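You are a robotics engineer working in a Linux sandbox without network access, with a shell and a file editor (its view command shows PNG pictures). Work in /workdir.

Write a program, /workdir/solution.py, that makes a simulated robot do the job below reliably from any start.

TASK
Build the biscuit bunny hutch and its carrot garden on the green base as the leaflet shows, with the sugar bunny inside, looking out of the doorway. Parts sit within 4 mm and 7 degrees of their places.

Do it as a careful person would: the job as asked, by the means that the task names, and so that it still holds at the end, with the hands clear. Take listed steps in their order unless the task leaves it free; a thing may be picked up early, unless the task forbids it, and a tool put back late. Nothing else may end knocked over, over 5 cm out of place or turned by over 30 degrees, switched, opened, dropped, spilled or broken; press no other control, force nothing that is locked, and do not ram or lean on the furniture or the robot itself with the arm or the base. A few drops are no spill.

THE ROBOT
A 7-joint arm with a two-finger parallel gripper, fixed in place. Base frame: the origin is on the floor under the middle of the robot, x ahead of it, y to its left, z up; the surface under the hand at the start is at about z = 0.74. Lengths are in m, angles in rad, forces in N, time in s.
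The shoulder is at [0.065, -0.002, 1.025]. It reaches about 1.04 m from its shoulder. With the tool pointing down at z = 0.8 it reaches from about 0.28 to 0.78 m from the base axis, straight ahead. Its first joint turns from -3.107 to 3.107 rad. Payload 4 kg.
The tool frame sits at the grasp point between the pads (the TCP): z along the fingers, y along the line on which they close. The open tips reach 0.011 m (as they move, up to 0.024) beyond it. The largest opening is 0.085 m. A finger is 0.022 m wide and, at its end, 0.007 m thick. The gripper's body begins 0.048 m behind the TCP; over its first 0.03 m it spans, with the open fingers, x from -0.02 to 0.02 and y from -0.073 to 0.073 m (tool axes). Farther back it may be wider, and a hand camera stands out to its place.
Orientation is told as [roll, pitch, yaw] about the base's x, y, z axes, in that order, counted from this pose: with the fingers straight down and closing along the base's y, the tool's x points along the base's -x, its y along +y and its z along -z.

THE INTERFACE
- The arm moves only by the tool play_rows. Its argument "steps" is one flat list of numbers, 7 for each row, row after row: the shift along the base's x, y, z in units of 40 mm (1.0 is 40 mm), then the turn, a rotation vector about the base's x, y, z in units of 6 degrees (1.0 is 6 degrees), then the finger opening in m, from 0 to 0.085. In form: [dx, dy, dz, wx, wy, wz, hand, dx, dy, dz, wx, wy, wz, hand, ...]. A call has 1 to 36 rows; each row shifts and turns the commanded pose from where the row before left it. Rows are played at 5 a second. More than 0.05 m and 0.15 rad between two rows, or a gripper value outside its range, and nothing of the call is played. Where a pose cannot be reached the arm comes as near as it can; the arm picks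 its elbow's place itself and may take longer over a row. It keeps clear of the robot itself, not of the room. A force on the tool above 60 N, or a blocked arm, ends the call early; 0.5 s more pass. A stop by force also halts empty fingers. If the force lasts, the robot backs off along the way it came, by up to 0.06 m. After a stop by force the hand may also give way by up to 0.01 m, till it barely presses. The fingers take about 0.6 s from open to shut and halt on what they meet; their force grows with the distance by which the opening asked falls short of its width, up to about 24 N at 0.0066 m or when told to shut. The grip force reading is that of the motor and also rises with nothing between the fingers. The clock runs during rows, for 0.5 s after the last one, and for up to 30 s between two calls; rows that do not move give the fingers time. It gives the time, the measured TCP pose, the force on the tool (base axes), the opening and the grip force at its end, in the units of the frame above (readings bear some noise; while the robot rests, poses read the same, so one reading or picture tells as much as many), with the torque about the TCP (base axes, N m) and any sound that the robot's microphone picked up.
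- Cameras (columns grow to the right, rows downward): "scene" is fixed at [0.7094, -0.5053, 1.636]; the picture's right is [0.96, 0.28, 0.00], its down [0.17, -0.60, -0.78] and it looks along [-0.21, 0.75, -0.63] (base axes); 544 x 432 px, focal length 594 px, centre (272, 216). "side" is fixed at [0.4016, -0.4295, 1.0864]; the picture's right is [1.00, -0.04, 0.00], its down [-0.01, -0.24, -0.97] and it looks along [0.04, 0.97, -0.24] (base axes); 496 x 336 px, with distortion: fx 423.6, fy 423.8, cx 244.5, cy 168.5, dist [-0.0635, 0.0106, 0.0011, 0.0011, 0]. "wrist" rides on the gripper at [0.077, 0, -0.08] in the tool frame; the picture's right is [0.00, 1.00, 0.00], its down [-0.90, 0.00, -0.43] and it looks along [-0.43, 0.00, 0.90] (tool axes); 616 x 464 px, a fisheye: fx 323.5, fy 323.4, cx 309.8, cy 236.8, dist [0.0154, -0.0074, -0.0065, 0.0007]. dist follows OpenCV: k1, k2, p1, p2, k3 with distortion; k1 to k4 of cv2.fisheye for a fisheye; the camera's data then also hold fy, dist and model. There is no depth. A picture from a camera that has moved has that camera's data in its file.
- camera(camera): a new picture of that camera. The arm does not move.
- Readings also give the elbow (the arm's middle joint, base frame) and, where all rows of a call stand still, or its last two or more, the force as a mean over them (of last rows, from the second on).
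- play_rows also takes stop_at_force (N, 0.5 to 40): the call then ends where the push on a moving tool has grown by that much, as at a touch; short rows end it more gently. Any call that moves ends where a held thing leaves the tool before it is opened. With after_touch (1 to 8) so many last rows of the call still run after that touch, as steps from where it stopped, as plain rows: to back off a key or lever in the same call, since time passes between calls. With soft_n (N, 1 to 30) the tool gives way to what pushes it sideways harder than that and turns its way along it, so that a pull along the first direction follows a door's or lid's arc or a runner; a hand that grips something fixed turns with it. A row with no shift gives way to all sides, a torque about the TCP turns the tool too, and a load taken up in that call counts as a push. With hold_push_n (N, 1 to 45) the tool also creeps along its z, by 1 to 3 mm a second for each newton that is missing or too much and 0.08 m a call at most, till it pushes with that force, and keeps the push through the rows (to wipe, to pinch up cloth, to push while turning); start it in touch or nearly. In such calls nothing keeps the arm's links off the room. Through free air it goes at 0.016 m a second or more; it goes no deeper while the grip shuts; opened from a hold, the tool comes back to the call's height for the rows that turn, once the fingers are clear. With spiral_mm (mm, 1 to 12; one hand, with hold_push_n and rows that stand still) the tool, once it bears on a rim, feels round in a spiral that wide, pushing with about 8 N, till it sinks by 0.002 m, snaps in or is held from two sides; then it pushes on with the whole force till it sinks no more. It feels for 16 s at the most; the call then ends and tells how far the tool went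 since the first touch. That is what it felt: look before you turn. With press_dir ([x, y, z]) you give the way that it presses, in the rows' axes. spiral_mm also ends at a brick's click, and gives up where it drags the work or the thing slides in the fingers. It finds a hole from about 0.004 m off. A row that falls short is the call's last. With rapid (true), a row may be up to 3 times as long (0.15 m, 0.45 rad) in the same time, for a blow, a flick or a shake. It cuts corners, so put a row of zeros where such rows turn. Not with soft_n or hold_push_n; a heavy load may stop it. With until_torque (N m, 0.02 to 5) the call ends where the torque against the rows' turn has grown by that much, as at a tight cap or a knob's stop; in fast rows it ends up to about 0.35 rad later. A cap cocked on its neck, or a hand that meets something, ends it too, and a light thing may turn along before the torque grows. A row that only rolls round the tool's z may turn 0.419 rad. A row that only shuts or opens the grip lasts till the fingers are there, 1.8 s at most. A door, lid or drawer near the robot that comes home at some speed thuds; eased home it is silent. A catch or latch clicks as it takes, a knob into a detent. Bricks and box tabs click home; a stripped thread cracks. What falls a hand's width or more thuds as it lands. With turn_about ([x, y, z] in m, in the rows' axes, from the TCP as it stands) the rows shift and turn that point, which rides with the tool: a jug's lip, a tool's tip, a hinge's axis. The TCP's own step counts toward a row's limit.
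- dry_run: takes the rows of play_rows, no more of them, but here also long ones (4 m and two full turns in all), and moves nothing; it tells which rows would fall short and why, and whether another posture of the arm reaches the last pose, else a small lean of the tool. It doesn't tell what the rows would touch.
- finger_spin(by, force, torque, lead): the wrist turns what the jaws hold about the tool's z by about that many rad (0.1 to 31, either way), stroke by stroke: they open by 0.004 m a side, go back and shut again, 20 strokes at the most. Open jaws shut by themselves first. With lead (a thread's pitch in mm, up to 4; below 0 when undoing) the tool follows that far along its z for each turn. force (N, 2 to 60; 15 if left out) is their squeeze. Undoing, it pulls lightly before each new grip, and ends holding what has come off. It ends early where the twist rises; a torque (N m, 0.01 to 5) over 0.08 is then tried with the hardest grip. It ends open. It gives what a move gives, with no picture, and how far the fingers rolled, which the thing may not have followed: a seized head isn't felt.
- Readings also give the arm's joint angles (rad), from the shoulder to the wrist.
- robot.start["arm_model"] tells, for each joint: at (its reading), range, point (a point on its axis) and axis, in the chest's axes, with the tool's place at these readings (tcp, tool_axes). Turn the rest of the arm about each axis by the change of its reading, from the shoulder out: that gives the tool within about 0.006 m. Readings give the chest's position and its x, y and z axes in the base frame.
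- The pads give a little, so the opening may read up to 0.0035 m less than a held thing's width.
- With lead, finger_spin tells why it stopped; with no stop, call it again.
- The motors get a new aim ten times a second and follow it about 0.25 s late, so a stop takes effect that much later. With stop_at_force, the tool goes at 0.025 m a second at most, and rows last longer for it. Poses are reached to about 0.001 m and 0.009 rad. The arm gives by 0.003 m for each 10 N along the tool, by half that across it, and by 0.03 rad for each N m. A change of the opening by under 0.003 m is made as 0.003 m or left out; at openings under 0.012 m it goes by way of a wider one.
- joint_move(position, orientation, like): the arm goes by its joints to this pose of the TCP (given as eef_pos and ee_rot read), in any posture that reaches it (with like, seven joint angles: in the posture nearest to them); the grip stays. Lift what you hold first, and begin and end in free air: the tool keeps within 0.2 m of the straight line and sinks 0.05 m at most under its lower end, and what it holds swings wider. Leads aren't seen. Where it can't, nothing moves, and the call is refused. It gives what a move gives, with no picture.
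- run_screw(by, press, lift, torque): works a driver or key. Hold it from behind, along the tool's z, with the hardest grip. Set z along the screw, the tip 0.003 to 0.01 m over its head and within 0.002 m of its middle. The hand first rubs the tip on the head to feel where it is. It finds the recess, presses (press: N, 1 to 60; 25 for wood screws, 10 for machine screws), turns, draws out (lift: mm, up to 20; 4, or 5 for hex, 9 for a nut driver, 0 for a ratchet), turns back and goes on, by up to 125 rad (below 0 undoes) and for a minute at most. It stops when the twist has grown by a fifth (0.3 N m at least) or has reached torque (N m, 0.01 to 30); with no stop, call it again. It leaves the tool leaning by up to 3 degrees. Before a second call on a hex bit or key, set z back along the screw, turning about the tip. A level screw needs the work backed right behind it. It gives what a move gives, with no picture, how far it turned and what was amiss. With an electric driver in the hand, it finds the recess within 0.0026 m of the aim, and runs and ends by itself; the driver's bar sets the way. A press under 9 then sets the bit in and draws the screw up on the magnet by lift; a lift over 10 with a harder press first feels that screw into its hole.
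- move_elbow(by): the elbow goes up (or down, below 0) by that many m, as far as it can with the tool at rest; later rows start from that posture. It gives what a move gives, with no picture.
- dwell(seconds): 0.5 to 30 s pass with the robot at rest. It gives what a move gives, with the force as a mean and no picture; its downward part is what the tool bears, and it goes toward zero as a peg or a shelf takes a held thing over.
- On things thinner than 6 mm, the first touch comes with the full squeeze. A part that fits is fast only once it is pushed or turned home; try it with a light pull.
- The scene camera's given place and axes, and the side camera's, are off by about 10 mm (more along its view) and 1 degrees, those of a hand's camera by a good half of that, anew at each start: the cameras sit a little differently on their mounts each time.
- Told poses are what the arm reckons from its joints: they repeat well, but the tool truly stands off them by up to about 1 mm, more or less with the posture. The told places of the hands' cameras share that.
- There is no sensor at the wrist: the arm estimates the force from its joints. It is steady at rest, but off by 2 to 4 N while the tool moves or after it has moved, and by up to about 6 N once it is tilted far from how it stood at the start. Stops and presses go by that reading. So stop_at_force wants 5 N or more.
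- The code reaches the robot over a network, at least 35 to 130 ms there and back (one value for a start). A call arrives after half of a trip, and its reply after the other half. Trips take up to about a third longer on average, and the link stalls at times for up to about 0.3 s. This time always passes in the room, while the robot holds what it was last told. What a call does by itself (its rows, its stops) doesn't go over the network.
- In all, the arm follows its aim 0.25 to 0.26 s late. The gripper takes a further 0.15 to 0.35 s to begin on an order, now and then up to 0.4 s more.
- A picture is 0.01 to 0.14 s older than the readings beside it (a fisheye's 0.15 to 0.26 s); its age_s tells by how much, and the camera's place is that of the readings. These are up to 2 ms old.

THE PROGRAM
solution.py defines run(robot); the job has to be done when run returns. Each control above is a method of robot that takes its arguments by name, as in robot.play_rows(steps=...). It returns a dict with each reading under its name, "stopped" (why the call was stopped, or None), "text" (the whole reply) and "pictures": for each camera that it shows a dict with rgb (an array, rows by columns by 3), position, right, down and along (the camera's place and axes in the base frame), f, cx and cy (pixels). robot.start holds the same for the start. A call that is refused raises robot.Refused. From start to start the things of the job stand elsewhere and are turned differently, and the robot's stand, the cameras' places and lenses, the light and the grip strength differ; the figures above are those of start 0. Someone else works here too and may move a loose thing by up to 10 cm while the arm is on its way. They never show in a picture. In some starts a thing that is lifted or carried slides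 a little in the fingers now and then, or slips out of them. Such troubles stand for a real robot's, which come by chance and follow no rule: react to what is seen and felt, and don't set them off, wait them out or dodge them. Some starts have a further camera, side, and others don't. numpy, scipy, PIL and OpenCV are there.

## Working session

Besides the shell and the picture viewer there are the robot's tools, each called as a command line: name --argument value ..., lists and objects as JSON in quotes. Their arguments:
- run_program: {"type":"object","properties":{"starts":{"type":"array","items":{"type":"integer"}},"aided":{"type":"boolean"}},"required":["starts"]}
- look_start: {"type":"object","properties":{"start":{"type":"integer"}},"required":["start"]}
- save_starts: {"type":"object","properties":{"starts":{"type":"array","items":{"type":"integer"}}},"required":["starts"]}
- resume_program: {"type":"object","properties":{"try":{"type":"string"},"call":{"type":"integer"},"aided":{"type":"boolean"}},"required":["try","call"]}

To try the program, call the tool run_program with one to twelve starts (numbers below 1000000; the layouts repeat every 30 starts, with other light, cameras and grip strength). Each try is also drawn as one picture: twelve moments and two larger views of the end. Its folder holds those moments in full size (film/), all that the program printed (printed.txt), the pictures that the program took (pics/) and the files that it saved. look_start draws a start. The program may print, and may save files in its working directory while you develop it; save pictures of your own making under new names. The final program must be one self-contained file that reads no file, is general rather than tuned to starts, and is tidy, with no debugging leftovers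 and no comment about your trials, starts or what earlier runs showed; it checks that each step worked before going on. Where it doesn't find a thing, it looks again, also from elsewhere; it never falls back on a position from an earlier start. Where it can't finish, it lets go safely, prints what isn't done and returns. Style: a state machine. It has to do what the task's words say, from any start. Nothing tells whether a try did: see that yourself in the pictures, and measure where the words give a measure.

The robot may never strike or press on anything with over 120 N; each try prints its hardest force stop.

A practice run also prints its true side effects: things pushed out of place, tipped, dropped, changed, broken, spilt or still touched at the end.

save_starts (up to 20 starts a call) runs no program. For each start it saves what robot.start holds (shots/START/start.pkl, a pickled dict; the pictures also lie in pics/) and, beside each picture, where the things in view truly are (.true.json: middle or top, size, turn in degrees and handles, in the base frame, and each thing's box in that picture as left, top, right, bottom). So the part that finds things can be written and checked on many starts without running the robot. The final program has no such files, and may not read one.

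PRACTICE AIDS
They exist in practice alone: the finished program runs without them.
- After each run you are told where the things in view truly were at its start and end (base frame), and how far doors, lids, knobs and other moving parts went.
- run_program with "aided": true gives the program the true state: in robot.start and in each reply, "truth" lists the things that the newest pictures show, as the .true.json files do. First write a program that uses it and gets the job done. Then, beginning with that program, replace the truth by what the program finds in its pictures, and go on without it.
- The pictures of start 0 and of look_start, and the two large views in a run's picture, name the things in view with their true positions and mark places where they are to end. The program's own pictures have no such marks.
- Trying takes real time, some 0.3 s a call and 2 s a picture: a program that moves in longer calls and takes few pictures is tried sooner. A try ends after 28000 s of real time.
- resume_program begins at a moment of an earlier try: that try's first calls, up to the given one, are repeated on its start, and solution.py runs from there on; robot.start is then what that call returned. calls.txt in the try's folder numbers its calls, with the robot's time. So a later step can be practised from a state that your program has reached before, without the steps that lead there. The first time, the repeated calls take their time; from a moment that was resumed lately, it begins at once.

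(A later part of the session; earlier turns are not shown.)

```bash
cd /workdir && cat src/c_vision.py src/d_search.py
```

```text
# ---------------------------------------------------------------------------------------------
# Pictures and the fitting of shapes to their edges
# ---------------------------------------------------------------------------------------------

class View:
    """One picture with its camera, and the things that stand right before it: the hand and its load."""

    def __init__(self, picture, white=None, hand=()):
        axes = np.array([picture["right"], picture["down"], picture["along"]], float).T
        u, _, vt = np.linalg.svd(axes)
        self.told = pose(u @ vt, picture["position"])
        self.T = self.told
        self.focal = np.array([picture["f"], picture.get("fy", picture["f"])], float)
        self.centre = np.array([picture["cx"], picture["cy"]], float)
        self.fisheye = picture.get("model") == "fisheye"
        self.dist = np.array(picture.get("dist", np.zeros(5)), float)
        self.hand = list(hand)
        self.image = cv2.GaussianBlur(np.asarray(picture["rgb"], np.float32), (0, 0), 0.6)
        self.size, self.white = np.array(self.image.shape[1::-1]), np.ones(3)
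        self.balance(white_of(self.image) if white is None else white)

    def balance(self, white):
        """Takes out the colour cast that shows in white things, and evens the brightness."""
        image, self.white = self.image * (self.white / white).astype(np.float32), white
        self.image = image / np.float32(np.percentile(image[::4, ::4].mean(2), 92))

    @property
    def eye(self):
        return self.T[:3, 3]

    def project(self, points):
        X = (points - self.eye) @ self.T[:3, :3]
        k = self.dist
        if self.fisheye:
            r = np.maximum(np.hypot(X[..., 0], X[..., 1]), 1e-12)
            t = np.minimum(np.arctan2(r, X[..., 2]), 1.5)
            t2 = t * t
            scale = t * (1 + t2 * (k[0] + t2 * (k[1] + t2 * (k[2] + t2 * k[3])))) / r
        else:
            z = np.maximum(X[..., 2], 1e-3)
            r2 = np.minimum((X[..., 0] ** 2 + X[..., 1] ** 2) / z ** 2, 1.0)
            scale = (1 + r2 * (k[0] + r2 * (k[1] + r2 * k[4]))) / z
        return X[..., :2] * scale[..., None] * self.focal + self.centre

    def rays(self, pixels):
        q = (np.asarray(pixels, float) - self.centre) / self.focal
        bent = np.maximum(np.linalg.norm(q, axis=-1), 1e-9)
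        k, t = self.dist, bent
        for _ in range(5):
            t2 = t * t
            rest = k[2] + t2 * k[3] if self.fisheye else k[4]
            t = bent / (1 + t2 * (k[0] + t2 * (k[1] + t2 * rest)))
        angle = t if self.fisheye else np.arctan(t)
        local = np.concatenate([q * (np.sin(angle) / bent)[..., None], np.cos(angle)[..., None]], -1)
        return local @ self.T[:3, :3].T

    def holds(self, pixels, border=3):
        inside = ((pixels > border) & (pixels < self.size - 1 - border)).all(-1)
        if self.fisheye:
            inside &= np.linalg.norm((pixels - self.centre) / self.focal, axis=-1) < 1.02
        return inside

    def sample(self, pixels, image=None):
        """The picture's values at an array of pixels of any shape."""
        image = self.image if image is None else image
        flat = np.asarray(pixels, np.float32).reshape(-1, 2)
        padded = np.zeros((len(flat) // 1024 * 1024 + 1024, 2), np.float32)
        padded[:len(flat)] = flat
        values = cv2.remap(image, padded.reshape(-1, 1024, 2), None, cv2.INTER_LINEAR)
        return values.reshape(len(padded), -1)[:len(flat)].reshape(pixels.shape[:-1] + image.shape[2:])

    @cached_property
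    def unblocked(self):
        """An image that is 1 where the picture shows the room, and not the fingers or the lens's rim."""
        columns, rows = self.size // 4
        pixels = np.stack(np.meshgrid(np.arange(columns), np.arange(rows)), -1).reshape(-1, 2) * 4 + 1.5
        free = self.holds(pixels) & ~hidden(self.eye, self.eye + self.rays(pixels), self.hand)
        free = cv2.erode(free.reshape(rows, columns).astype(np.float32), np.ones((3, 3)))
        return cv2.resize(free, tuple(self.size), interpolation=cv2.INTER_NEAREST)


def white_of(image):
    """The colour of white things in a picture, scaled to a mean of one."""
    pixels = image[::3, ::3].reshape(-1, 3)
    top = pixels.max(1)
    pale = pixels[(top - pixels.min(1) < 0.4 * top) & (top < 250)]
    bright = pale[pale.sum(1) >= np.percentile(pale.sum(1), 85)]
    white = np.median(bright, 0)
    return white / white.mean()


def hue_of(rgb):
    """Two measures of colour that hardly depend on brightness: red and blue against green."""
    logs = np.log(np.maximum(rgb, 0) + 0.04)
    return logs[..., 0] - logs[..., 1], logs[..., 2] - logs[..., 1]


def likeness(rgb, colour):
    """0 to 1: how well pixels agree with a named colour."""
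    brightness = rgb.mean(-1)
    if colour == "dark":
        return np.clip((0.6 - brightness) / 0.25, 0, 1)
    (red, blue), (red_spread, blue_spread), dimmest = COLOURS[colour]
    a, b = hue_of(rgb)
    off = ((a - red) / red_spread) ** 2 + ((b - blue) / blue_spread) ** 2
    return np.clip(2 * brightness / dimmest - 1, 0, 1) / (1 + off ** 2)


def hidden(eye, points, things, slack=1 * MM):
    """Which of the points lie behind one of the things, each a shape with its pose."""
    reach = np.linalg.norm(points - eye, axis=1)
    rays = (points - eye) / reach[:, None]
    covered = np.zeros(len(points), bool)
    for shape, T in things:
        to = carry(T, shape.middle) - eye
        near = ~covered & (to @ to - (rays @ to) ** 2 < shape.radius ** 2)
        if near.any():
            runs = shape.entry(carry(inverse(T), eye), rays[near] @ T[:3, :3])[0]
            covered[near] = runs < reach[near] - slack
    return covered


class Outline:
    """The edges of a shape that a view should show: points, outward normals and colours."""

    def __init__(self, shape, T, view, others=()):
        eye = carry(inverse(T), view.eye)
        points, pieces, first, second, owners = shape.edges
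        rays = unit(points - eye)
        a, b = (first * rays).sum(1), (second * rays).sum(1)
        rim = a * b < 0
        keep = rim | (shape.creases & (a < -0.05) & (b < -0.05) & ((first * second).sum(1) < 0.75))
        normals = np.where(rim[:, None], first * np.abs(b)[:, None] + second * np.abs(a)[:, None],
                           np.cross(pieces, rays))
        points, pieces, owners, rim, normals = (x[keep] for x in (points, pieces, owners, rim, unit(normals)))
        inner = shape.colours[owners]
        outer = np.where(rim, "any", inner)
        if len(shape.solids) > 1:
            depth = np.linalg.norm(points - eye, axis=1)
            aside = normals * depth[:, None] / view.focal[0] * 0.8
            runs, met = shape.entry(eye, unit(np.vstack([points - aside, points + aside]) - eye))
            (runs_in, runs_out), (met_in, met_out) = runs.reshape(2, -1), met.reshape(2, -1)
            inner = shape.colours[met_in]
            outer = np.where(np.isfinite(runs_out), shape.colours[met_out], "any")
            own_in, own_out = (met_in == owners) & np.isfinite(runs_in), (met_out == owners) & np.isfinite(runs_out)
            keep = (own_in | (own_out & (np.abs(runs_in - depth) < 2 * MM))) & (own_out | (runs_out > depth - 2 * MM))
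            keep &= (inner != outer) | (own_in & np.where(rim, runs_out > depth + 4 * MM, own_out))
            points, pieces, normals, inner, outer = (x[keep] for x in (points, pieces, normals, inner, outer))
        marks = shape.marks
        if marks is not None and eye[2] > marks.points[0, 2]:
            keep = ~hidden(eye, marks.points, [(shape, pose())])
            points = np.vstack([points, marks.points[keep]])
            pieces = np.vstack([pieces, marks.pieces[keep]])
            normals = np.vstack([normals, unit(np.cross(marks.pieces, marks.points - eye))[keep]])
            inner = np.r_[inner, np.full(keep.sum(), marks.outside)]
            outer = np.r_[outer, np.full(keep.sum(), marks.within)]
        span = np.linalg.norm(np.cross(pieces, unit(points - eye)), axis=1)
        points, normals = carry(T, points), normals @ T[:3, :3].T
        pixel = np.linalg.norm(points - view.eye, axis=1) / view.focal[0]
        keep = view.holds(view.project(points))
        for side in (-2, 2):
            keep[keep] = ~hidden(view.eye, (points + side * normals * pixel[:, None])[keep],
                                 [*others, *view.hand], 2.5 * MM)
        self.points, self.normals, self.pixel = points[keep], normals[keep], pixel[keep]
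        self.inner, self.outer = inner[keep], outer[keep]
        self.span = (span / pixel)[keep]
        self.view = view

    def evidence(self, reach):
        """Along each normal, pixel by pixel: how much it looks like this edge, and the contrast."""
        steps = np.arange(-reach - 2, reach + 3)
        across = self.points[:, None] + self.normals[:, None] * (self.pixel[:, None] * steps)[..., None]
        rgb = self.view.sample(self.view.project(across))
        contrast = np.linalg.norm(rgb[:, 2:] - rgb[:, :-2], axis=-1)
        before, after = rgb[:, :-4], rgb[:, 4:]
        score = contrast[:, 1:-1] / (rgb[:, 2:-2].mean(-1) + 0.15)
        score = score ** 2 / (score ** 2 + 0.09 ** 2)
        for inner, outer in set(zip(self.inner, self.outer)):
            rows = (self.inner == inner) & (self.outer == outer)
            agree = likeness(before[rows], inner)
            if outer == "hollow":
                light = before[rows].mean(-1)
                agree *= (light / np.maximum.accumulate(light + 1e-6, 1)) ** 3
                agree *= np.clip(4 * (1 - after[rows].mean(-1) / (light + 1e-6)), 0, 1)
            elif outer == "any":
                agree *= 1 - 0.6 * likeness(after[rows], inner)
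            elif outer == inner:
                agree *= 0.7 * likeness(after[rows], inner)
            else:
                agree *= 0.3 + 0.7 * likeness(after[rows], outer)
            score[rows] *= agree
        peak = (contrast[:, 1:-1] >= contrast[:, :-2]) & (contrast[:, 1:-1] > contrast[:, 2:])
        return score * peak, contrast

    def measure(self, reach):
        """How many pixels outward the picture has each edge point, and how surely."""
        score, contrast = self.evidence(reach)
        steps = np.arange(-reach, reach + 1)
        best = (score * np.exp(-0.5 * (steps / (0.8 * reach)) ** 2)).argmax(1)
        rows = np.arange(len(best))
        low, mid, high = (contrast[rows, best + i] for i in range(3))
        between = np.clip(0.5 * (high - low) / np.maximum(2 * mid - low - high, 1e-6), -0.5, 0.5)
        return steps[best] + between, score[rows, best]

    def slopes(self, T):
        """How each edge point moves outward, in pixels, as pose T is nudged."""
        normals = self.normals @ T[:3, :3]
        return np.c_[normals, np.cross(carry(inverse(T), self.points), normals)] / self.pixel[:, None]


def robust_step(slopes, misses, weights, stiffness, pull, scale):
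    """The step that best explains the misses, against a prior; also how well it is pinned down."""
    step = np.zeros(slopes.shape[1])
    for width in scale * np.array([2.0, 1.4, 1.0, 1.0]):
        trust = weights / (1 + ((misses - slopes @ step) / width) ** 2) ** 2
        information = slopes.T @ (slopes * trust[:, None]) + stiffness
        step = np.linalg.solve(information, slopes.T @ (trust * misses) + stiffness @ pull)
    return step, information


def weight_of(outline, sure, reach):
    return sure * np.minimum(outline.span, 6) / 6 / max(1.0, reach / 3) ** 2


def agreement(shape, T, views, others=()):
    """The share of the shape's outline that the views bear out, and that outline's length in px.

    A short outline counts for less, as it may agree by chance.
    """
    borne = total = 0.0
    for view in views:
        outline = Outline(shape, T, view, others)
        if len(outline.span):
            misses, sure = outline.measure(2)
            borne += (outline.span * sure * np.exp(-0.5 * (misses / 1.3) ** 2)).sum()
            total += outline.span.sum()
    return borne / (total + 25), total


def fit(shape, T, views, spread, others=(), reaches=(10, 6, 4, 3, 2), pivot=None):
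    """The pose near T at which the shape's edges lie on those in the views.

    spread says how far it may be from T, along and about the axes of a pivot (its own if none).
    """
    prior = T
    lever = pose() if pivot is None else inverse(pivot) @ T
    lift = np.kron(np.eye(2), lever[:3, :3])
    lift[:3, 3:] = np.cross(lever[:3, 3], lever[:3, :3], axis=0)
    stiffness = lift.T @ np.diag(1 / np.asarray(spread, float) ** 2) @ lift
    for reach in reaches:
        rows = []
        for view in views:
            outline = Outline(shape, T, view, others)
            if len(outline.span):
                misses, sure = outline.measure(reach)
                rows.append(np.c_[outline.slopes(T), misses, weight_of(outline, sure, reach)])
        if not rows:
            break
        rows = np.vstack(rows)
        step, _ = robust_step(rows[:, :6], rows[:, 6], rows[:, 7], stiffness, offset(T, prior),
                              max(1.0, reach / 2.5))
        T = nudged(T, step)
    return T


def calibrate(T, views, reaches=(16, 16, 10, 6, 4, 3, 2, 2)):
    """Finds, from views of the base, its pose and how the camera truly sits on its mount."""
    prior, mount = T, pose()
    spread = np.r_[0.05, 0.05, 1 * MM, 0.1 * DEG, 0.1 * DEG, 0.3, 8 * MM, 8 * MM, 20 * MM, [1 * DEG] * 3,
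                   ([0.3 * MM] * 3 + [0.02 * DEG] * 3) * len(views)]
    wobble = [pose() for _ in views]
    for reach in reaches:
        rows = []
        for i, view in enumerate(views):
            view.T = view.told @ mount @ wobble[i]
            outline = Outline(BASE, T, view)
            if len(outline.span):
                misses, sure = outline.measure(reach)
                slopes = np.zeros((len(misses), len(spread)))
                slopes[:, :6] = outline.slopes(T)
                slopes[:, 6:12] = slopes[:, 12 + 6 * i:18 + 6 * i] = -outline.slopes(view.T)
                rows.append(np.c_[slopes, misses, weight_of(outline, sure, reach)])
        rows = np.vstack(rows)
        pull = np.concatenate([offset(T, prior)] + [offset(W, pose()) for W in [mount, *wobble]])
        step, _ = robust_step(rows[:, :-2], rows[:, -2], rows[:, -1], np.diag(1 / spread ** 2), pull,
                              max(1.0, reach / 2.5))
        T, mount = nudged(T, step[:6]), nudged(mount, step[6:12])
        wobble = [nudged(W, step[12 + 6 * i:18 + 6 * i]) for i, W in enumerate(wobble)]
    for view, W in zip(views, wobble):
        view.T = view.told @ mount @ W
    return T, mount


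# ---------------------------------------------------------------------------------------------
# Finding the flat things: the base, the racks, the tray and the leaflets
# ---------------------------------------------------------------------------------------------

class Plan:
    """A level grid in some frame, on which pictures are laid out as seen from above."""

    def __init__(self, frame, low, high, pitch):
        self.frame, self.low, self.pitch = frame, np.array(low, float), pitch
        self.cells = np.stack(np.meshgrid(*(np.arange(a, b, pitch) for a, b in zip(low, high))), -1)

    def lay(self, view, height):
        """A view's colours at the cells, taken at this height, and 1 where it sees them."""
        pixels = view.project(carry(self.frame, np.dstack([self.cells, np.full(self.cells.shape[:2], height)])))
        return view.sample(pixels), view.sample(pixels, view.unblocked)

    def chart(self, views, height, measure):
        """The mean, over the views that see each cell, of a measure of its colour; 0 if none does."""
        total, count = 0.0, 0.0
        for view in views:
            rgb, seen = self.lay(view, height)
            total, count = total + measure(rgb) * seen, count + seen
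        return (total / np.maximum(count, 0.5)).astype(np.float32)

    def best_match(self, chart, pattern, yaws):
        """Where a pattern of weighted outlines suits the chart best: the score (to 1) and the pose."""
        size = int(max(np.linalg.norm(outline, axis=1).max() for outline, _ in pattern) * MM / self.pitch) + 2
        best = (-np.inf, None)
        for yaw in yaws:
            stencil = np.zeros((2 * size + 1, 2 * size + 1), np.float32)
            for outline, weight in pattern:
                corners = np.asarray(outline) @ turn(z=yaw)[:2, :2].T * MM / self.pitch + size
                cv2.fillPoly(stencil, [np.round(corners * 16).astype(np.int32)], weight, shift=4)
            scores = cv2.filter2D(chart, -1, stencil / np.abs(stencil).sum(), borderType=cv2.BORDER_CONSTANT)
            cell = np.unravel_index(scores.argmax(), scores.shape)
            if scores[cell] > best[0]:
                best = (scores[cell], self.frame @ shift(*self.cells[cell]) @ turn(z=yaw))
        return best


BASE_PATTERN = ([(rectangle(0, 0, 296, 172), -1), (rectangle(0, 0, 256, 132), 1)]
                + [(outline, -2) for outline in SLOTS])


def spot_base(view, middle, half, pitch):
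    """The pose within a square at which one view looks most like the base, and the score."""
    plan = Plan(shift(*middle[:2], TABLE), (-half, -half), (half, half), pitch)
    chart = plan.chart([view], 16 * MM, lambda rgb: 2 * likeness(rgb, "green") - 1)
    return plan.best_match(chart, BASE_PATTERN, np.arange(0, 360, 4) * DEG)
```

```bash
cd /workdir && cat src/e_parts.py src/f_arm.py
```

```text
# ---------------------------------------------------------------------------------------------
# Finding things: cues that many views agree on, then the fit of a shape
# ---------------------------------------------------------------------------------------------

HUES = ("biscuit", "orange", "yellow", "pink", "leaf", "white", "wood")
CUES = HUES + ("rings", "sugar")
FINE, COARSE = 1.25 * MM, 4 * MM
LOOSE = (4, 4, 4, 12, 12, 12) * MM_DEG


def smooth(image, width):
    return cv2.GaussianBlur(image, (0, 0), width / FINE)


def ring_cue(rgb):
    """Thin dark lines across pale wafer."""
    closed = cv2.morphologyEx(rgb, cv2.MORPH_CLOSE, np.ones((5, 5)))
    dip = 1 - rgb.mean(-1) / (closed.mean(-1) + 1e-3)
    return np.minimum(6 * smooth(np.clip(4 * dip - 0.6, 0, 1) * likeness(closed, "wafer"), 3.5 * MM), 1)


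def sugar_cue(rgb):
    """White that is shaded on a small scale, as a figure is and a tray is not."""
    white = smooth(likeness(rgb, "white"), 1 * MM)
    inside = np.clip(2 * cv2.erode(white, np.ones((3, 3))) - 0.6, 0, 1)

    def mean(image, width):
        return smooth(image * inside, width) / (smooth(inside, width) + 1e-3)

    light = np.log(rgb.mean(-1) + 0.1)
    return np.minimum(12 * mean(np.abs(mean(light, 1.2 * MM) - mean(light, 6 * MM)), 3 * MM), 1) * white


class Volume:
    """A grid over the table that holds, for each cue, the share of the views that show it there."""

    def __init__(self, frame, low, high, views):
        level, margin = 15 * MM, 0.05
        self.plan = Plan(frame, low, high, COARSE)
        fine = Plan(frame, np.subtract(low, margin), np.add(high, margin), FINE)
        rows, columns = self.plan.cells.shape[:2]
        total = np.zeros((len(CUES) + 1, 30, rows, columns), np.float32)
        for view in views:
            rgb, seen = fine.lay(view, level)
            cues = [smooth(likeness(rgb, hue), 1.5 * MM) for hue in HUES] + [ring_cue(rgb), sugar_cue(rgb), 1]
            images = [(cue * seen).astype(np.float32) for cue in cues]
            eye = carry(inverse(frame), view.eye)
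            for layer in range(total.shape[1]):
                scale = (eye[2] - level) / max(eye[2] - layer * COARSE, 1e-3)
                warp = np.c_[np.eye(2) * COARSE * scale, eye[:2] + (self.plan.low - eye[:2]) * scale - fine.low] / FINE
                for sums, image in zip(total, images):
                    sums[layer] += cv2.warpAffine(image, warp, (columns, rows),
                                                  flags=cv2.INTER_LINEAR | cv2.WARP_INVERSE_MAP)
        self.cues = dict(zip(CUES, total[:-1] / np.maximum(total[-1] + 0.5, 2.5)))

    def scores(self, signs, T):
        """For each cell, how well a thing's signs are met when it has pose T from that cell."""
        product = 1.0
        for cue, points, allowance in signs:
            layers, pad = self.cues[cue], 60
            rows, columns = layers.shape[1:]
            total = np.zeros((rows + 2 * pad, columns + 2 * pad), np.float32)
            for x, y, z in np.round(carry(T, points) / COARSE).astype(int):
                total[pad - y:pad - y + rows, pad - x:pad - x + columns] += layers[np.clip(z, 0, len(layers) - 1)]
            product = product * (total[pad:-pad, pad:-pad] / len(points) + allowance) / (1 + allowance)
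        return product

    def candidates(self, kind, known):
        """The poses at which the cues speak for a kind of thing, with their scores, the likeliest first."""
        cells = self.plan.cells
        ground = np.zeros(cells.shape[:2])
        for shape, T in known:
            if shape.flat:
                ground[lies_within(carry(self.plan.frame, np.dstack([cells, ground + MM])), [(shape, T)])] = shape.high[2]
        found = []
        for rests in kind.rests:
            footprint = np.ptp(carry(rests[0], kind.shape.corners), axis=0)[:2].max()
            poses, scores = [], []
            for level in np.unique(ground):
                borne = ndimage.maximum_filter(ground == level, int(footprint / 2 / COARSE))
                for T in (shift(z=level) @ rest for rest in rests):
                    if carry(T, kind.shape.corners)[:, 2].min() > -MM and (level == 0 or not kind.shape.flat):
                        poses.append(T)
                        scores.append(self.scores(kind.signs, T) * borne)
            if poses:
                best, which = np.max(scores, 0), np.argmax(scores, 0)
                for y, x in np.argwhere((best == ndimage.maximum_filter(best, 5)) & (best > kind.faintest)):
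                    found.append((best[y, x], self.plan.frame @ shift(*cells[y, x]) @ poses[which[y, x]]))
        found.sort(key=lambda entry: -entry[0])
        return [(score, T) for score, T in found if not lies_within(carry(T, kind.shape.middle), known)]


def core(shape, colour, most=40):
    """Points spread through a shape's solids of one colour."""
    grid = np.stack(np.meshgrid(*(np.arange(np.ceil(a / MM), b / MM) * MM for a, b in zip(shape.low, shape.high))), -1)
    points = grid.reshape(-1, 3)
    depth = np.min([solid.distance(points) for solid in shape.solids if solid.colour == colour], 0)
    points = points[depth < max(0.6 * depth.min(), -2.5 * MM)]
    chosen = [points[0]]
    gaps = np.inf
    while len(chosen) < most:
        gaps = np.minimum(gaps, np.linalg.norm(points - chosen[-1], axis=1))
        if gaps.max() < COARSE:
            break
        chosen.append(points[gaps.argmax()])
    return np.array(chosen)


def resting(shape, lean, yaws, sunk=0):
    """A leaned shape's poses about a point of the ground, at these yaws, sunk in by so many mm."""
    leaned = turn(x=lean * DEG) @ shift(z=-shape.middle[2])
    lift = -carry(leaned, shape.corners)[:, 2].min() - sunk * MM
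    return [shift(z=lift) @ turn(z=yaw * DEG) @ leaned for yaw in yaws]


class Kind:
    """A kind of thing and how it is recognised.

    signs: cues, each with the points (mm) that should show it and how far it may be missing
    rests: leans (degrees), each with the yaws at which the thing may rest so, and how deep in a slot
    play: how far (mm, degrees) the thing may be off such a rest, along and about its own axes
    faintest, least: the lowest score of its signs, and the lowest agreement of its outline
    """

    def __init__(self, name, shape, count, signs, rests, play, faintest=0.2, least=0.2, grip=None):
        self.name, self.shape, self.count, self.grip = name, shape, count, grip
        self.faintest, self.least = faintest, least
        self.signs = [(cue, core(shape, cue) if points is None else np.multiply(points, MM), allowance)
                      for cue, points, allowance in signs]
        self.rests = [resting(shape, *rest) for rest in rests]
        self.play = np.multiply(play, MM_DEG)

    def centre(self, T):
        return carry(T, self.shape.middle)

    def refine(self, T, views, others, play=None):
        """The best fitting pose near T, and the agreement of the views with it."""
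        views = views_of(self.centre(T), views)
        if play is None:
            play = self.play if tilt(T) < 5 * DEG else np.maximum(self.play, LOOSE)
        fitted = fit(self.shape, T, views, play, others, (8, 5, 3, 2))
        better = self.second_guess(T, fitted, views, others)
        if better is not fitted:
            fitted = fit(self.shape, better, views, play / 2, others, (3, 2, 2))
        return fitted, agreement(self.shape, fitted, views, others)[0]

    def second_guess(self, start, fitted, views, others):
        """A better start, for kinds whose outline can mislead a fit."""
        return fitted

    def telltale(self, T, views):
        """0 to 1: how clearly the views show what sets this kind apart from others with its outline."""
        return 0.0


class DoorwayKind(Kind):
    def telltale(self, T, views):
        """The pale rack shows through the doorway."""
        points = carry(T, [(x * MM, 0, z * MM) for x in (-12, -4, 4, 12) for z in range(20, 46, 5)])
        view = max(views_of(points[0], views), key=lambda view: abs(unit(view.eye - points[0]) @ T[:3, 1])
                   / length(view.eye - points[0]), default=views[0])
        red, blue = hue_of(view.sample(view.project(points)))
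        return np.mean(red - blue < 0.45)


class RollKind(Kind):
    def second_guess(self, start, fitted, views, others):
        """The rings repeat, so a fit may be off by one."""
        return max([fitted, fitted @ shift(z=-12 * MM), fitted @ shift(z=12 * MM)],
                   key=lambda T: agreement(self.shape, T, views, others))


class BunnyKind(Kind):
    def second_guess(self, start, fitted, views, others):
        """The outline is nearly round; the face tells the way that the bunny looks."""
        steps = np.arange(-4.5, 4.6, 1.5) * MM
        moves = np.array([shift(x, y) @ turn(z=yaw * DEG) for x in steps for y in steps for yaw in range(0, 360, 10)])
        poses = np.vstack([start @ moves, fitted @ moves])
        scores = face_evidence(poses, views)
        return poses[scores.argmax()] if scores.max() > 0.5 else fitted


def face_evidence(poses, views):
    """For each pose, how much the views show the bunny's pink ears and dark eyes where they should."""
    def shown(view, points, normal):
        pixels = view.project(np.einsum("nij,kj->nki", poses[:, :3, :3], np.multiply(points, MM)) + poses[:, None, :3, 3])
        facing = (unit(view.eye - poses[:, :3, 3]) * (poses[:, :3, :3] @ unit(normal))).sum(1)
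        return view.sample(pixels), np.clip(2 * facing - 0.2, 0, 1) * view.sample(pixels[:, 0], view.unblocked)

    total = np.zeros(len(poses))
    for view, x in itertools.product(views, (-4.3, 4.3)):
        rgb, weight = shown(view, [(x, -2.2, 39.5), (x, -2.2, 43), (x, -2.2, 46.5), (0, -12.2, 29)], (0, -1, 0.15))
        ear = likeness(rgb, "rose").mean(1)
        around = carry(turn(-0.3, 0, x / 9), [(0, 0, 0), (2.8, 0.4, 0), (-2.8, 0.4, 0), (0, 0.4, 2.8), (0, 0.4, -2.8)])
        rgb, sideways = shown(view, around + (x, -10.8, 32.1), (x / 9, -0.85, 0.3))
        light, fur = rgb.mean(-1), likeness(rgb[:, 1:], "white").mean(1)
        eye = np.clip(4 * (1 - light[:, 0] / (np.sort(light[:, 1:], 1)[:, 1] + 1e-3)), 0, 1)
        total += weight * (ear * fur - 0.15) + sideways * (eye * fur - 0.2) / 2
    return total


def views_of(point, views, most=7):
    """The nearest of the views that show a point."""
    views = [view for view in views if view.sample(view.project(point[None]), view.unblocked)[0] > 0.5]
    return sorted(views, key=lambda view: length(view.eye - point))[:most]


def lies_within(points, things):
    """Whether points are in the box around one of the things."""
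    margin = np.array([4, 4, 0]) * MM
    return np.any([(np.abs(carry(inverse(T), points) - shape.middle) < (shape.high - shape.low) / 2 + margin).all(-1)
                   for shape, T in things], 0)


def recognise(volume, kind, count, views, known, crowd=()):
    """The poses of up to so many things of a kind, apart from the things known and well clear of a crowd."""
    spots, fits = [], []
    for score, T in volume.candidates(kind, known):
        tried = sum(length(kind.centre(T) - spot) < 30 * MM for spot in spots)
        if tried < len(kind.rests) + 1 and len(fits) < (count + 2) * (len(kind.rests) + 1):
            if clearance([(kind.shape, T)], crowd, 6 * MM) >= 6 * MM:
                spots.append(kind.centre(T))
                fits.append((score, *kind.refine(T, views, known)))
    fits.sort(key=lambda entry: -entry[0] / 2 - entry[2] - kind.telltale(entry[1], views))
    recognise.log = [(round(a, 2), T, round(s, 2)) for s, T, a in fits]  #DEV
    found = []
    for _, T, share in fits:
        if share > kind.least and not lies_within(kind.centre(T), known + found):
            found.append((kind.shape, T))
    return [T for _, T in found[:count]]


# ---------------------------------------------------------------------------------------------
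# The arm
# ---------------------------------------------------------------------------------------------

SHOULDER = np.array([0.06, 0.0, 1.025])
UPPER_ARM, FOREARM, HAND = 0.4208, 0.3143, 0.3095
NEAREST, FARTHEST = 0.33, 0.729
DOWN = pose(np.diag([-1.0, 1.0, -1.0]))
CAMERA = shift(0.077, 0, -0.08) @ turn(y=-25.4 * DEG) @ turn(z=90 * DEG)


def wrist_of(T):
    return T[:3, 3] - HAND * T[:3, 2]


def posture(T):
    """With the elbow up: the wrist's distance from the shoulder, its bend and its roll."""
    to, axis = wrist_of(T) - SHOULDER, T[:3, 2]
    span, hinge = length(to), unit([-to[1], to[0], 0])
    dip = np.arccos(np.clip((span ** 2 + FOREARM ** 2 - UPPER_ARM ** 2) / (2 * span * FOREARM), -1, 1))
    forearm = carry(turn(*hinge * dip), to / span)
    joint = np.cross(forearm, axis)
    side = 1.0 if joint @ hinge >= 0 else -1.0
    x, y = side * joint @ T[:3, :2]
    return span, side * np.arctan2(length(joint), forearm @ axis), np.arctan2(x, -y)


def reachable(T):
    span, bend, roll = posture(T)
    return NEAREST - 0.01 < span < FARTHEST + 0.002 and abs(bend) < 2.0 and abs(roll) < 2.85


def within_reach(T, pivot=None):
    """T, leaned about a point (its own origin if none) by as little as brings it within reach."""
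    pivot = T[:3, 3] if pivot is None else pivot
    hand, arm = wrist_of(T) - pivot, SHOULDER - pivot
    a, b, span = length(hand), length(arm), length(hand - arm)
    angles = [np.arccos(np.clip((a * a + b * b - s * s) / (2 * a * b), -1, 1))
              for s in (span, np.clip(span, NEAREST, FARTHEST))]
    return turned_about(T, pivot, unit(np.cross(hand, arm)) * (angles[0] - angles[1]))


def leaned(T, pivot):
    """T, leaned sideways about a point till it is just within reach; None if that takes too much."""
    axis = unit(np.cross(T[:3, 1], UP))
    for angle in sorted(np.arange(-10, 10.1, 0.25) * DEG, key=abs):
        leaning = turned_about(T, pivot, axis * angle)
        if length(wrist_of(leaning) - SHOULDER) <= FARTHEST:
            return leaning
    return None


def raised(T, height):
    return shift(z=height) @ T


def looking_at(point, ray, bearing, distance):
    """The tool pose, turned toward a bearing, whose camera sees a point along a ray."""
    T = turn(z=bearing) @ DOWN
    T = turn(*rotation_vector(T @ CAMERA @ upright_on(ray @ (T @ CAMERA)[:3, :3]) @ inverse(T @ CAMERA))) @ T
    T[:3, 3] = point - carry(T @ CAMERA, (0, 0, distance))
    return within_reach(T, point)


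def ray_toward(bearing, slant):
    """The direction that is slanted from straight down toward a bearing."""
    return np.array([np.sin(slant) * np.cos(bearing), np.sin(slant) * np.sin(bearing), -np.cos(slant)])


def line(A, B, stride, swing=0.12):
    """Poses from A (left out) straight to B, at most a stride and a swing apart."""
    travel, spin = B[:3, 3] - A[:3, 3], rotation_vector(B @ inverse(A))
    n = max(1, int(np.ceil(max(length(travel) / stride, length(spin) / swing))))
    return [pose((turn(*spin * i / n) @ A)[:3, :3], A[:3, 3] + travel * i / n) for i in range(1, n + 1)]


def sweep_to(A, B, roll, stride=0.035):
    """Poses from A to B that turn the wrist, now at this roll, the way that its range allows."""
    leans, yaws, bearings = [], [], []
    for T in (A, B):
        lean = upright_on(-T[:3, 2])
        leans.append(rotation_vector(lean))
        yaws.append(heading(inverse(lean) @ T @ DOWN))
        bearings.append(np.arctan2(*(wrist_of(T) - SHOULDER)[1::-1]))
    wanted = posture(B)[2] - roll + wrap(bearings[1] - bearings[0])
    spin = wanted + wrap(yaws[1] - yaws[0] - wanted)
    travel = B[:3, 3] - A[:3, 3]
    n = max(1, int(np.ceil(max(length(travel) / stride, (abs(spin) + length(leans[1] - leans[0])) / 0.13))))
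    return [shift(*A[:3, 3] + travel * s) @ turn(*leans[0] + (leans[1] - leans[0]) * s)
            @ turn(z=yaws[0] + spin * s) @ DOWN for s in np.arange(1, n + 1) / n]


class Interrupted(Exception):
    """A move ended early."""


class Arm:
    """The robot's controls in terms of tool poses."""

    def __init__(self, robot):
        self.robot = robot
        self.read(robot.start)
        self.opening = min(self.gap, WIDE_OPEN)

    def read(self, reply):
        self.T = pose(Rotation.from_euler("xyz", reply["ee_rot"]).as_matrix(), reply["eef_pos"]) @ DOWN
        self.gap, self.grip = reply["finger_gap"], reply["grip_force"]
        self.roll = reply["joint angles"][6]

    def rows(self, poses):
        rows, last = [], self.T
        for goal in poses:
            for T in line(last, goal, 0.045, 0.145):
                rows.append([*(T[:3, 3] - last[:3, 3]) / 0.04, *rotation_vector(T @ inverse(last)) / (6 * DEG),
                             self.opening])
                last = T
        return np.array(rows)

    def play(self, poses, **options):
        """Goes through the poses; tells why it stopped early, if it did."""
        rows = self.rows(poses)
        for i in range(0, len(rows), 36):
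            reply = self.robot.play_rows(steps=rows[i:i + 36].ravel().tolist(), **options)
            self.read(reply)
            if reply["stopped"]:
                return reply["stopped"]
        return None

    def follow(self, poses):
        """Goes through the poses and comes to rest at the last."""
        stopped = self.play([*poses, poses[-1]])
        if stopped or not self.is_at(poses[-1], 6 * MM, 3 * DEG):
            raise Interrupted(stopped or "the arm fell short")

    def is_at(self, T, distance, angle):
        miss = offset(self.T, T)
        return length(miss[:3]) < distance and length(miss[3:]) < angle

    def settle(self, T):
        """Goes straight to a pose nearby, as exactly as the arm can."""
        for _ in range(3):
            if not self.is_at(T, 0.35 * MM, 0.25 * DEG):
                self.follow(line(self.T, T, 15 * MM))

    def feel(self, poses, force):
        """Goes slowly through the poses; tells whether a touch ended the move."""
        return bool(self.play(poses, stop_at_force=force))

    def set_opening(self, opening):
        self.opening = float(np.clip(opening, 0, WIDE_OPEN))
        self.play([self.T] * 4)

    def snap(self):
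        """A wrist picture, and the fingers as they stand in it."""
        return self.robot.camera(camera="wrist")["pictures"]["wrist"], [(fingers(self.gap), self.T)]
```

```bash
cd /workdir && cat src/g_kit.py src/h_planner.py
```

```text
# ---------------------------------------------------------------------------------------------
# The parts, how they are held, and where the leaflet puts them
# ---------------------------------------------------------------------------------------------

class Grip:
    """How a part is held (mm, degrees).

    The pads close on a point of the part's z axis, from any of the spins about that axis and with
    the fingers at any of the pitches. Their tips reach beyond that point by one of the depths.
    The opening asked lies under the part's width by the squeeze: brittle parts get little.
    Twins are the turns after which the part looks the same.
    """

    def __init__(self, height, width, squeeze, depths, pitches, spins, twins):
        self.point, self.width, self.squeeze = np.array([0, 0, height * MM]), width * MM, squeeze * MM
        self.depths, self.pitches, self.spins, self.twins = depths, pitches, spins, twins

    def grasps(self):
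        """Tool poses in the part's frame, each with a cost."""
        for (spin, cost), pitch, depth in itertools.product(self.spins, self.pitches, self.depths):
            cost += abs(abs(pitch) - self.pitches[0]) / 120 + (self.depths[0] - depth) / 15
            yield cost, (shift(*self.point) @ turn(z=spin * DEG) @ turn(y=pitch * DEG) @ DOWN
                         @ shift(z=depth * MM - tip_reach(self.width)))


HALF, ROUND = range(0, 180, 10), range(0, 360, 15)
LEVEL, SLOTTED = (8, 8, 0.5, 0.2, 0.2, 3), (6, 6, 1, 8, 1, 8)
PITCHES = (0, -10, 10, -20, 20, -30, 30, -40, 40, -50, 50)
BOTH_SIDES = ((0, 0), (180, 0))
HALF_TURNS = [pose(), turn(z=np.pi)]
ALL_TURNS = [turn(z=spin * DEG) for spin in ROUND]


def panel_kind(name, shape, count, height, depths, width, sort=Kind):
    return sort(name, shape, count, [(shape.colours[0], None, 0)], [(0, HALF, 10)], SLOTTED, 0.3, 0.28,
                Grip(height, width, 4, depths, PITCHES, BOTH_SIDES, HALF_TURNS))


DOORWAY_GABLES = panel_kind("doorway gable", DOORWAY_GABLE, 1, 80, (10, 7), 6.5, DoorwayKind)
WINDOW_GABLES = panel_kind("window gable", WINDOW_GABLE, 1, 80, (10, 7), 6.5)
WALLS = panel_kind("biscuit wall", WALL, 2, 50, (10, 7, 4), 6.8)
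FENCES = panel_kind("sugar fence", FENCE, 3, 27, (7, 4), 7)
ROOFS = Kind("biscuit roof", ROOF, 2, [("pink", None, 0), ("leaf", [(0, 0, 15)], 0.5)], [(0, HALF)],
             (6, 6, 5, 8, 8, 8), 0.3, 0.13,
             Grip(15, 14.7, 3, (6, 4, 2), PITCHES[:5], [(spin, (spin % 90 > 0) / 5) for spin in ROUND], HALF_TURNS))
ROLLS = RollKind("wafer roll", ROLL, 1, [("rings", [(0, 0, z) for z in range(-40, 41, 5)], 0)],
                 [(90, range(0, 180, 6))], (6, 6, 6, 8, 8, 1), 0.15, 0.25,
                 Grip(0, 12.4, 2.6, (3, 2), (90, 80, 100, 70, 110), [(0, 0)],
                      [spin @ flip for spin in ALL_TURNS for flip in (pose(), turn(x=np.pi))]))
CARROTS = Kind("marzipan carrot", CARROT, 4, [("orange", None, 0), ("leaf", [(0, 0, 42)], 0.5)],
               [(0, [0]), (88, ROUND), (60, ROUND)], (5, 5, 3, 1, 1, 0.1), 0.1, 0.28,
               Grip(28, 14.8, 3, (6, 3, 0, -2), PITCHES, [(0, 0)], ALL_TURNS))
BUNNIES = BunnyKind("sugar bunny", BUNNY, 1, [("sugar", core(BUNNY, "white") / MM, 0)],
                    [(0, [0]), (90, ROUND), (65, ROUND)], (6, 6, 2, 1, 1, 15), 0.3, 0.13,
                    Grip(11, 26.3, 3, (3.5, 2), PITCHES,
                         [(spin, np.cos(spin * DEG) ** 4 + (spin > 180) / 4) for spin in ROUND], [pose()]))
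PANEL_KINDS = [DOORWAY_GABLES, WINDOW_GABLES, WALLS, FENCES]
PART_KINDS = [*PANEL_KINDS, ROOFS, ROLLS, CARROTS, BUNNIES]


def along(outline, height, spacing=15):
    """Points along an open outline at one height."""
    return [(*point, height) for a, b in zip(outline, outline[1:])
            for point in np.linspace(a, b, int(length(np.subtract(b, a)) / spacing) + 1, endpoint=False)]


def rack_kind(name, width, depth, height):
    shape = Shape([Solid(slab(rounded(width, depth, 4), 0, height), "white")], spacing=5 * MM, flat=True)
    inner, outer = (rectangle(0, 0, width + more, depth + more) for more in (-10, 16))
    signs = [("white", along(inner + inner[:1], height), 0), ("wood", along(outer + outer[:1], height), 0.2)]
    return Kind(name, shape, 1, signs, [(0, range(0, 180, 3))], LEVEL)


FIXTURE_KINDS = [
    Kind("leaflet", LEAFLET, 1, [("white", along([(-204, 4), (204, 4)], 7), 0),
                                 ("wood", along([(-222, 40), (-222, -9), (222, -9), (222, 40)], 0), 0)],
         [(0, range(-12, 13, 2))], LEVEL),
    rack_kind("wall rack", 126, 200, 14), rack_kind("fence rack", 110, 210, 14), rack_kind("tray", 270, 104, 5),
    Kind("bottle", BOTTLE, 4, [("sugar", lathe([(12, 68), (0, 88)], 8), 0), ("wood", lathe([(26, 72)], 12), 0.3)],
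         [(0, [0])], LEVEL, least=0.17)]


class Part:
    """A part that has been found, and the place that it has been put in, if any."""

    def __init__(self, kind, T):
        self.kind, self.T, self.place, self.views = kind, T, None, []

    @property
    def thing(self):
        return self.kind.shape, self.T

    @property
    def centre(self):
        return self.kind.centre(self.T)

    @property
    def is_askew(self):
        """Whether it lies or leans, or rests on something else."""
        return abs(tilt(self.T) - tilt(self.kind.rests[0][0])) > (3 if self.kind is ROOFS else 12) * DEG


class Place:
    """Where a part belongs in the base's frame, and how deep (mm) it sits there; 0 if it lies on the hutch."""

    def __init__(self, name, kind, position, depth, rotation=pose()):
        self.name, self.kind, self.depth = name, kind, depth * MM
        self.T = shift(*np.multiply(position, MM)) @ rotation


ACROSS = turn(z=90 * DEG)
STEPS = [
    [Place("the bunny", BUNNIES, (-60, -5, 10), 6)],
    [Place("the window gable", WINDOW_GABLES, (-60, 37, 4), 12)],
    [Place("a side wall", WALLS, (x, 0, 4), 12, ACROSS) for x in (-99, -21)],
    [Place("the doorway gable", DOORWAY_GABLES, (-60, -37, 4), 12)],
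    [Place("a roof", ROOFS, (-60 + 24.4 * side, 0, 85.3), 0, turn(y=side * SLOPE)) for side in (-1, 1)],
    [Place("the wafer roll", ROLLS, (-60, 0, 108.3), 0, turn(x=90 * DEG) @ ACROSS)],
    [Place("a carrot", CARROTS, (x, y, 4), 12) for x in (40, 80) for y in (19, -19)],
    [Place("a fence", FENCES, (62, 50, 4), 12), Place("a fence", FENCES, (112, 0, 4), 12, ACROSS),
     Place("a fence", FENCES, (62, -50, 4), 12)],
]
PLACES = [place for step in STEPS for place in step]
ROOF_STEP = STEPS[4]


def block(xs, ys, zs, flat=False):
    return Shape([Solid(box(xs, ys, zs), "wood")], spacing=0.1, flat=flat)


BASE_DRIFT = (1, 1, 0.2, 0.05, 0.05, 0.3) * MM_DEG
NEAR_ENOUGH, TRUE_ENOUGH = 3.2 * MM, 5.5 * DEG
WORK_AREA = (-0.44, -0.28), (0.56, 0.25)
TABLE_TOP = block((-600, 800), (-400, 400), (-100, 0), flat=True)
OUT_OF_BOUNDS = [(block((-700, -455), (-400, 400), (0, 800)), pose()), (block((-600, 800), (255, 500), (0, 800)), pose()),
                 (LEAFLET, shift(0.65, 0.075))]
UNSEEN = [(block((-400, 600), (-260, 250), (0, 100)), pose()), (LEAFLET, shift(-0.05, 0.08)), (LEAFLET, shift(0.07, 0.08))]


class Scene:
    """What is known of the table: the base, the things around it, and the parts."""

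    def __init__(self, base):
        self.base, self.fixtures, self.parts = base, [], []

    def things(self, without=None):
        return [(BASE, self.base), *self.fixtures] + [part.thing for part in self.parts if part is not without]

    def on_base(self, things):
        return [(shape, self.base @ T) for shape, T in things]

    def obstacles(self, without=None):
        """All that the hand keeps clear of; before the first survey, all room that things may take up."""
        unseen = [] if self.fixtures else UNSEEN
        return self.things(without) + self.on_base([(TABLE_TOP, pose()), *OUT_OF_BOUNDS, *unseen])

    def part_at(self, place):
        return next((part for part in self.parts if part.place is place), None)

    def goal(self, place):
        """The pose for a place. What lies on the hutch goes by where the gables stand in their slots."""
        gables = [self.part_at(step[0]) for step in (STEPS[1], STEPS[3])]
        if place.depth or None in gables:
            return self.base @ place.T
        back, front = (carry(inverse(self.base @ gable.place.T) @ gable.T, (0, 0, 0.07))[0] for gable in gables)
        ridge = (-60 * MM, 0, 0)
        return self.base @ shift((back + front) / 2) @ turned_about(place.T, ridge, UP * (front - back) / (74 * MM))

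    def is_in_place(self, part):
        """Whether a part is where it was put, well within what the task allows."""
        goal, twins = self.base @ part.place.T, part.kind.grip.twins
        if len(twins) > 2:
            angle = min(tilt(inverse(goal @ twin) @ part.T) for twin in twins)
        else:
            angle = min(length(offset(goal @ twin, part.T)[3:]) for twin in twins)
        _note("   off %s" % part.place.name, _r(np.r_[(part.centre - part.kind.centre(goal)) @ self.base[:3, :3], angle, 0, 0])[:4])  #DEV
        return length(part.centre - part.kind.centre(goal)) < NEAR_ENOUGH and angle < TRUE_ENOUGH

    def confirm(self, part, play=None):
        """Fits a part to its views; tells whether they, and the last one above all, show it there."""
        others = self.things(part)
        T, share = part.kind.refine(part.T, part.views, others, play)
        last = agreement(part.kind.shape, T, part.views[-1:], others)[0]
        _confirmed(self, part, T, share, last)  #DEV
        if min(share, 1.5 * last) > part.kind.least:
            part.T = T
            return True
        return False

    def move_base(self, base):
        for part in self.parts:
            if part.place is not None:
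                part.T = base @ inverse(self.base) @ part.T
        self.base = base

    def confirm_base(self, views, load=None):
        """Fits the base to fresh views; tells whether they show it where it was."""
        others = self.things(load)[1:]
        base = fit(BASE, self.base, views, BASE_DRIFT, others, (6, 4, 3, 2))
        share = agreement(BASE, base, views, others)
        _note("   base %.2f %d" % share, _r(offset(self.base, base)))  #DEV
        if share[0] > 0.2:
            self.move_base(base)
        return share[0] > 0.2

    def find_base_again(self, views):
        """Follows the base if it has been moved."""
        if not self.confirm_base(views):
            base = max((spot_base(view, self.base[:3, 3], 0.3, 3 * MM) for view in views[:4]), key=lambda found: found[0])[1]
            self.move_base(fit(BASE, base, views, LEVEL * MM_DEG, reaches=(16, 16, 10, 6, 4, 3, 2)))

    def take_stock(self, views, load=None):
        """Finds the fixtures and the loose parts anew."""
        volume = Volume(self.base, *WORK_AREA, views)
        self.fixtures, self.parts = [], [part for part in self.parts if part.place is not None or part is load]
        for kind in FIXTURE_KINDS:
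            self.fixtures += [(kind.shape, T) for T in recognise(volume, kind, kind.count, views, self.things(load))]
        for kind in PART_KINDS:
            count = kind.count - sum(part.kind is kind for part in self.parts)
            if count:
                crowd = self.on_base(OUT_OF_BOUNDS)
                if kind is BUNNIES:
                    crowd += [part.thing for part in self.parts if part.kind in PANEL_KINDS and part.place is None]
                self.parts += [Part(kind, T) for T in recognise(volume, kind, count, views, self.things(load), crowd)]


# ---------------------------------------------------------------------------------------------
# Planning: grasps, ways and points of view
# ---------------------------------------------------------------------------------------------

APPROACH_ROOM, RELEASE_ROOM, SLACK = 14 * MM, 8 * MM, 4.5 * MM


def strain(T):
    """A cost for how awkwardly the arm holds a pose."""
    span, bend, roll = posture(T)
    slant = np.pi - tilt(T)
    return (slant / 2 + slant ** 2 + 2 * max(0, abs(roll) - 2.4) + 4 * max(0, 0.25 - abs(bend))
            + 15 * max(0, span - 0.715, 0.35 - span))


class Stance:
    """How the hand stands at a part that has pose T, if it can.

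    held: the tool while it holds the part. At the end of the arm's reach it leans about the part's foot.
    loose: the tool with the part free between the fingers; it leans about the finger tips instead.
    clear: the tool drawn back till the tips are past the part.
    """

    def __init__(self, kind, T, grasp, cost=0.0):
        self.kind, self.T, self.grasp, self.cost = kind, T, grasp, np.inf
        self.held = self.loose = ideal = T @ grasp
        if ideal[2, 2] > -0.5:
            return
        tips = carry(ideal, (0, 0, tip_reach(kind.grip.width)))
        if not reachable(ideal):
            self.held, self.loose = leaned(ideal, T[:3, 3]), leaned(ideal, tips)
            if self.held is None or self.loose is None or not reachable(self.held):
                return
        back = ((tips - carry(T, kind.shape.corners)) @ ideal[:3, 2]).max() + 15 * MM
        self.clear = within_reach(self.loose @ shift(z=-np.clip(back, 45 * MM, 65 * MM)))
        self.lean = length(offset(ideal, self.held)[3:])
        if reachable(self.clear):
            self.cost = cost + strain(self.held) + 9 * self.lean

    def corrected(self, move, grasp):
        """The same stance after a small move of the part, and with this grasp."""
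        stance = Stance(self.kind, move @ self.T, grasp)
        if stance.cost == np.inf:
            raise Interrupted("the part is out of reach")
        stance.opening = self.opening
        return stance

    def lifted(self, height):
        """The tool with the part raised straight up."""
        return within_reach(raised(self.held, height), self.T[:3, 3] + height * UP)

    def crowding(self, opening, obstacles):
        """A cost for how near the hand comes to other things; inf if it would touch one."""
        poses = [self.loose, *line(self.loose, self.clear, 25 * MM), self.lifted(20 * MM)]
        ground, others = ([thing for thing in obstacles if thing[0].flat == flat] for flat in (True, False))
        cost = 0.0
        for shape, things, least, ample in ((fingers(opening), ground, 0.7 * MM, 3 * MM),
                                            (fingers(opening), others, 0.7 * MM, 8 * MM),
                                            (WRIST, obstacles + [(self.kind.shape, self.T)], 6 * MM, 20 * MM)):
            gap = clearance([(shape, T) for T in poses], things, ample)
            if gap < least:
                return np.inf
            cost += (ample / gap - 1) / 3
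        return cost


def best_stance(stances, openings, obstacles, limit=np.inf):
    """The cheapest of the stances, with the opening that it takes; None if none is under the limit."""
    best = None
    for stance in sorted(stances, key=lambda stance: stance.cost):
        for rank, opening in enumerate(openings):
            cost = stance.cost + rank / 3
            if cost < limit:
                cost += stance.crowding(opening, obstacles)
                if cost < limit:
                    best, limit, stance.opening, stance.total = stance, cost, opening, cost
    return best


def pick_stance(scene, part, grasp, limit=np.inf):
    kind, T = part.kind, part.T
    if len(kind.grip.twins) > 2 and tilt(T) > 10 * DEG:
        T = T @ turn(z=np.arctan2(T[2, 1], T[2, 0]))
    openings = [kind.grip.width + room for room in (APPROACH_ROOM, RELEASE_ROOM)]
    return best_stance([Stance(kind, T @ twin, grasp) for twin in kind.grip.twins], openings, scene.obstacles(part), limit)


def put_stance(scene, part, place, grasp, limit=np.inf):
    """Where the fingers need the room, a round part is let go a little high. The bunny may be
    set down looking the wrong way, to be turned with a second grasp."""
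    kind, goal = part.kind, scene.goal(place)
    drops = (0, 2, 4) if kind in (BUNNIES, CARROTS) else (0,)
    turns = [(0, twin) for twin in kind.grip.twins] + [(4, spin) for spin in ALL_TURNS[1:] if kind is BUNNIES]
    stances = [Stance(kind, raised(goal, drop * MM) @ twin, grasp, cost + drop / 5) for drop in drops for cost, twin in turns]
    return best_stance(stances, [kind.grip.width + RELEASE_ROOM], scene.obstacles(part), limit)


def plan_transfer(scene, part, place, limit=np.inf):
    """The cost and the stances of the best way to pick up a part and put it in a place; None if there is none."""
    best = None
    hand = fingers(part.kind.grip.width + RELEASE_ROOM)
    for cost, grasp in sorted(part.kind.grip.grasps(), key=lambda entry: entry[0]):
        if cost < limit and clearance([(hand, grasp)], [(part.kind.shape, pose())], 2 * MM) > 1.2 * MM:
            pick = pick_stance(scene, part, grasp, limit - cost)
            put = pick and put_stance(scene, part, place, grasp, limit - cost - pick.total)
            if put:
                limit = cost + pick.total + put.total
                best = limit, pick, put
    return best


def plan_way(start, roll, goal, shapes, obstacles):
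    """Poses from start to goal along which the shapes (each with its pose on the tool) keep clear."""
    def gap(poses):
        return clearance([(shape, T @ mount) for T in poses for shape, mount in shapes], obstacles, 0.02)

    ample = min(0.018, gap([start]) - MM, gap([goal]) - MM)
    top, best = max(start[2, 3], goal[2, 3]), (0.0, None)
    for rise, inward in itertools.product((0, 0.03, 0.06, 0.1, 0.15, 0.2), (0, 0.07)):
        A, B = (within_reach(shift(*-inward * unit([*T[:2, 3], 0]) + UP * (top + rise - T[2, 3])) @ T) for T in (start, goal))
        up, down = line(start, A, 0.025), line(B, goal, 0.025)
        across = [within_reach(T) for T in sweep_to(A, B, roll)]
        way = up + across + down
        if all(abs(posture(T)[1]) < 2.05 for T in way):
            halves = [line(P, Q, 0.015, 0.07) for P, Q in zip(way, way[1:])]
            room = min(gap(across) - 0.018, gap(itertools.chain(*halves)) - ample)
            if room >= 0:
                return way
            best = max(best, (gap(itertools.chain(*halves)), way), key=lambda entry: entry[0])
    return best[1]


def has_room(scene, T):
    """Whether the arm can bring the open hand to a pose, well clear of everything."""
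    return reachable(T) and clearance([(fingers(WIDE_OPEN), T), (WRIST, T)], scene.obstacles(), 0.02) > 0.018


def plan_overview(scene, point, bearing, slant, distance):
    """A tool pose that sees a point toward a bearing, from at least a distance; None if there is none."""
    poses = (looking_at(point, ray_toward(bearing, slant), bearing, distance + more) for more in np.arange(0, 0.16, 0.03))
    return next((T for T in poses if has_room(scene, T)), None)


def plan_view(scene, point, bearings, roll, nearest=0.17):
    """A tool pose that sees a point closely, looking toward about one of the bearings; None if there is none."""
    options = []
    for bearing, turned, slant, more, facing in itertools.product(
            bearings, (0, -25, 25), (40, 25), (0, 0.05, 0.11), range(0, 360, 30)):
        ray = ray_toward(bearing + turned * DEG, slant * DEG)
        T = looking_at(point, ray, bearing + facing * DEG, nearest + more)
        bent = np.arccos(min(1, (T @ CAMERA)[:3, 2] @ ray))
        cost = strain(T) + abs(posture(T)[2] - roll) / 6 + abs(turned) / 60 + (40 - slant) / 40 + 6 * more + 2 * bent
        options.append((cost, T))
    return next((T for _, T in sorted(options, key=lambda option: option[0])
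                 if has_room(scene, T) and not hidden((T @ CAMERA)[:3, 3], point[None], scene.fixtures).any()), None)
```

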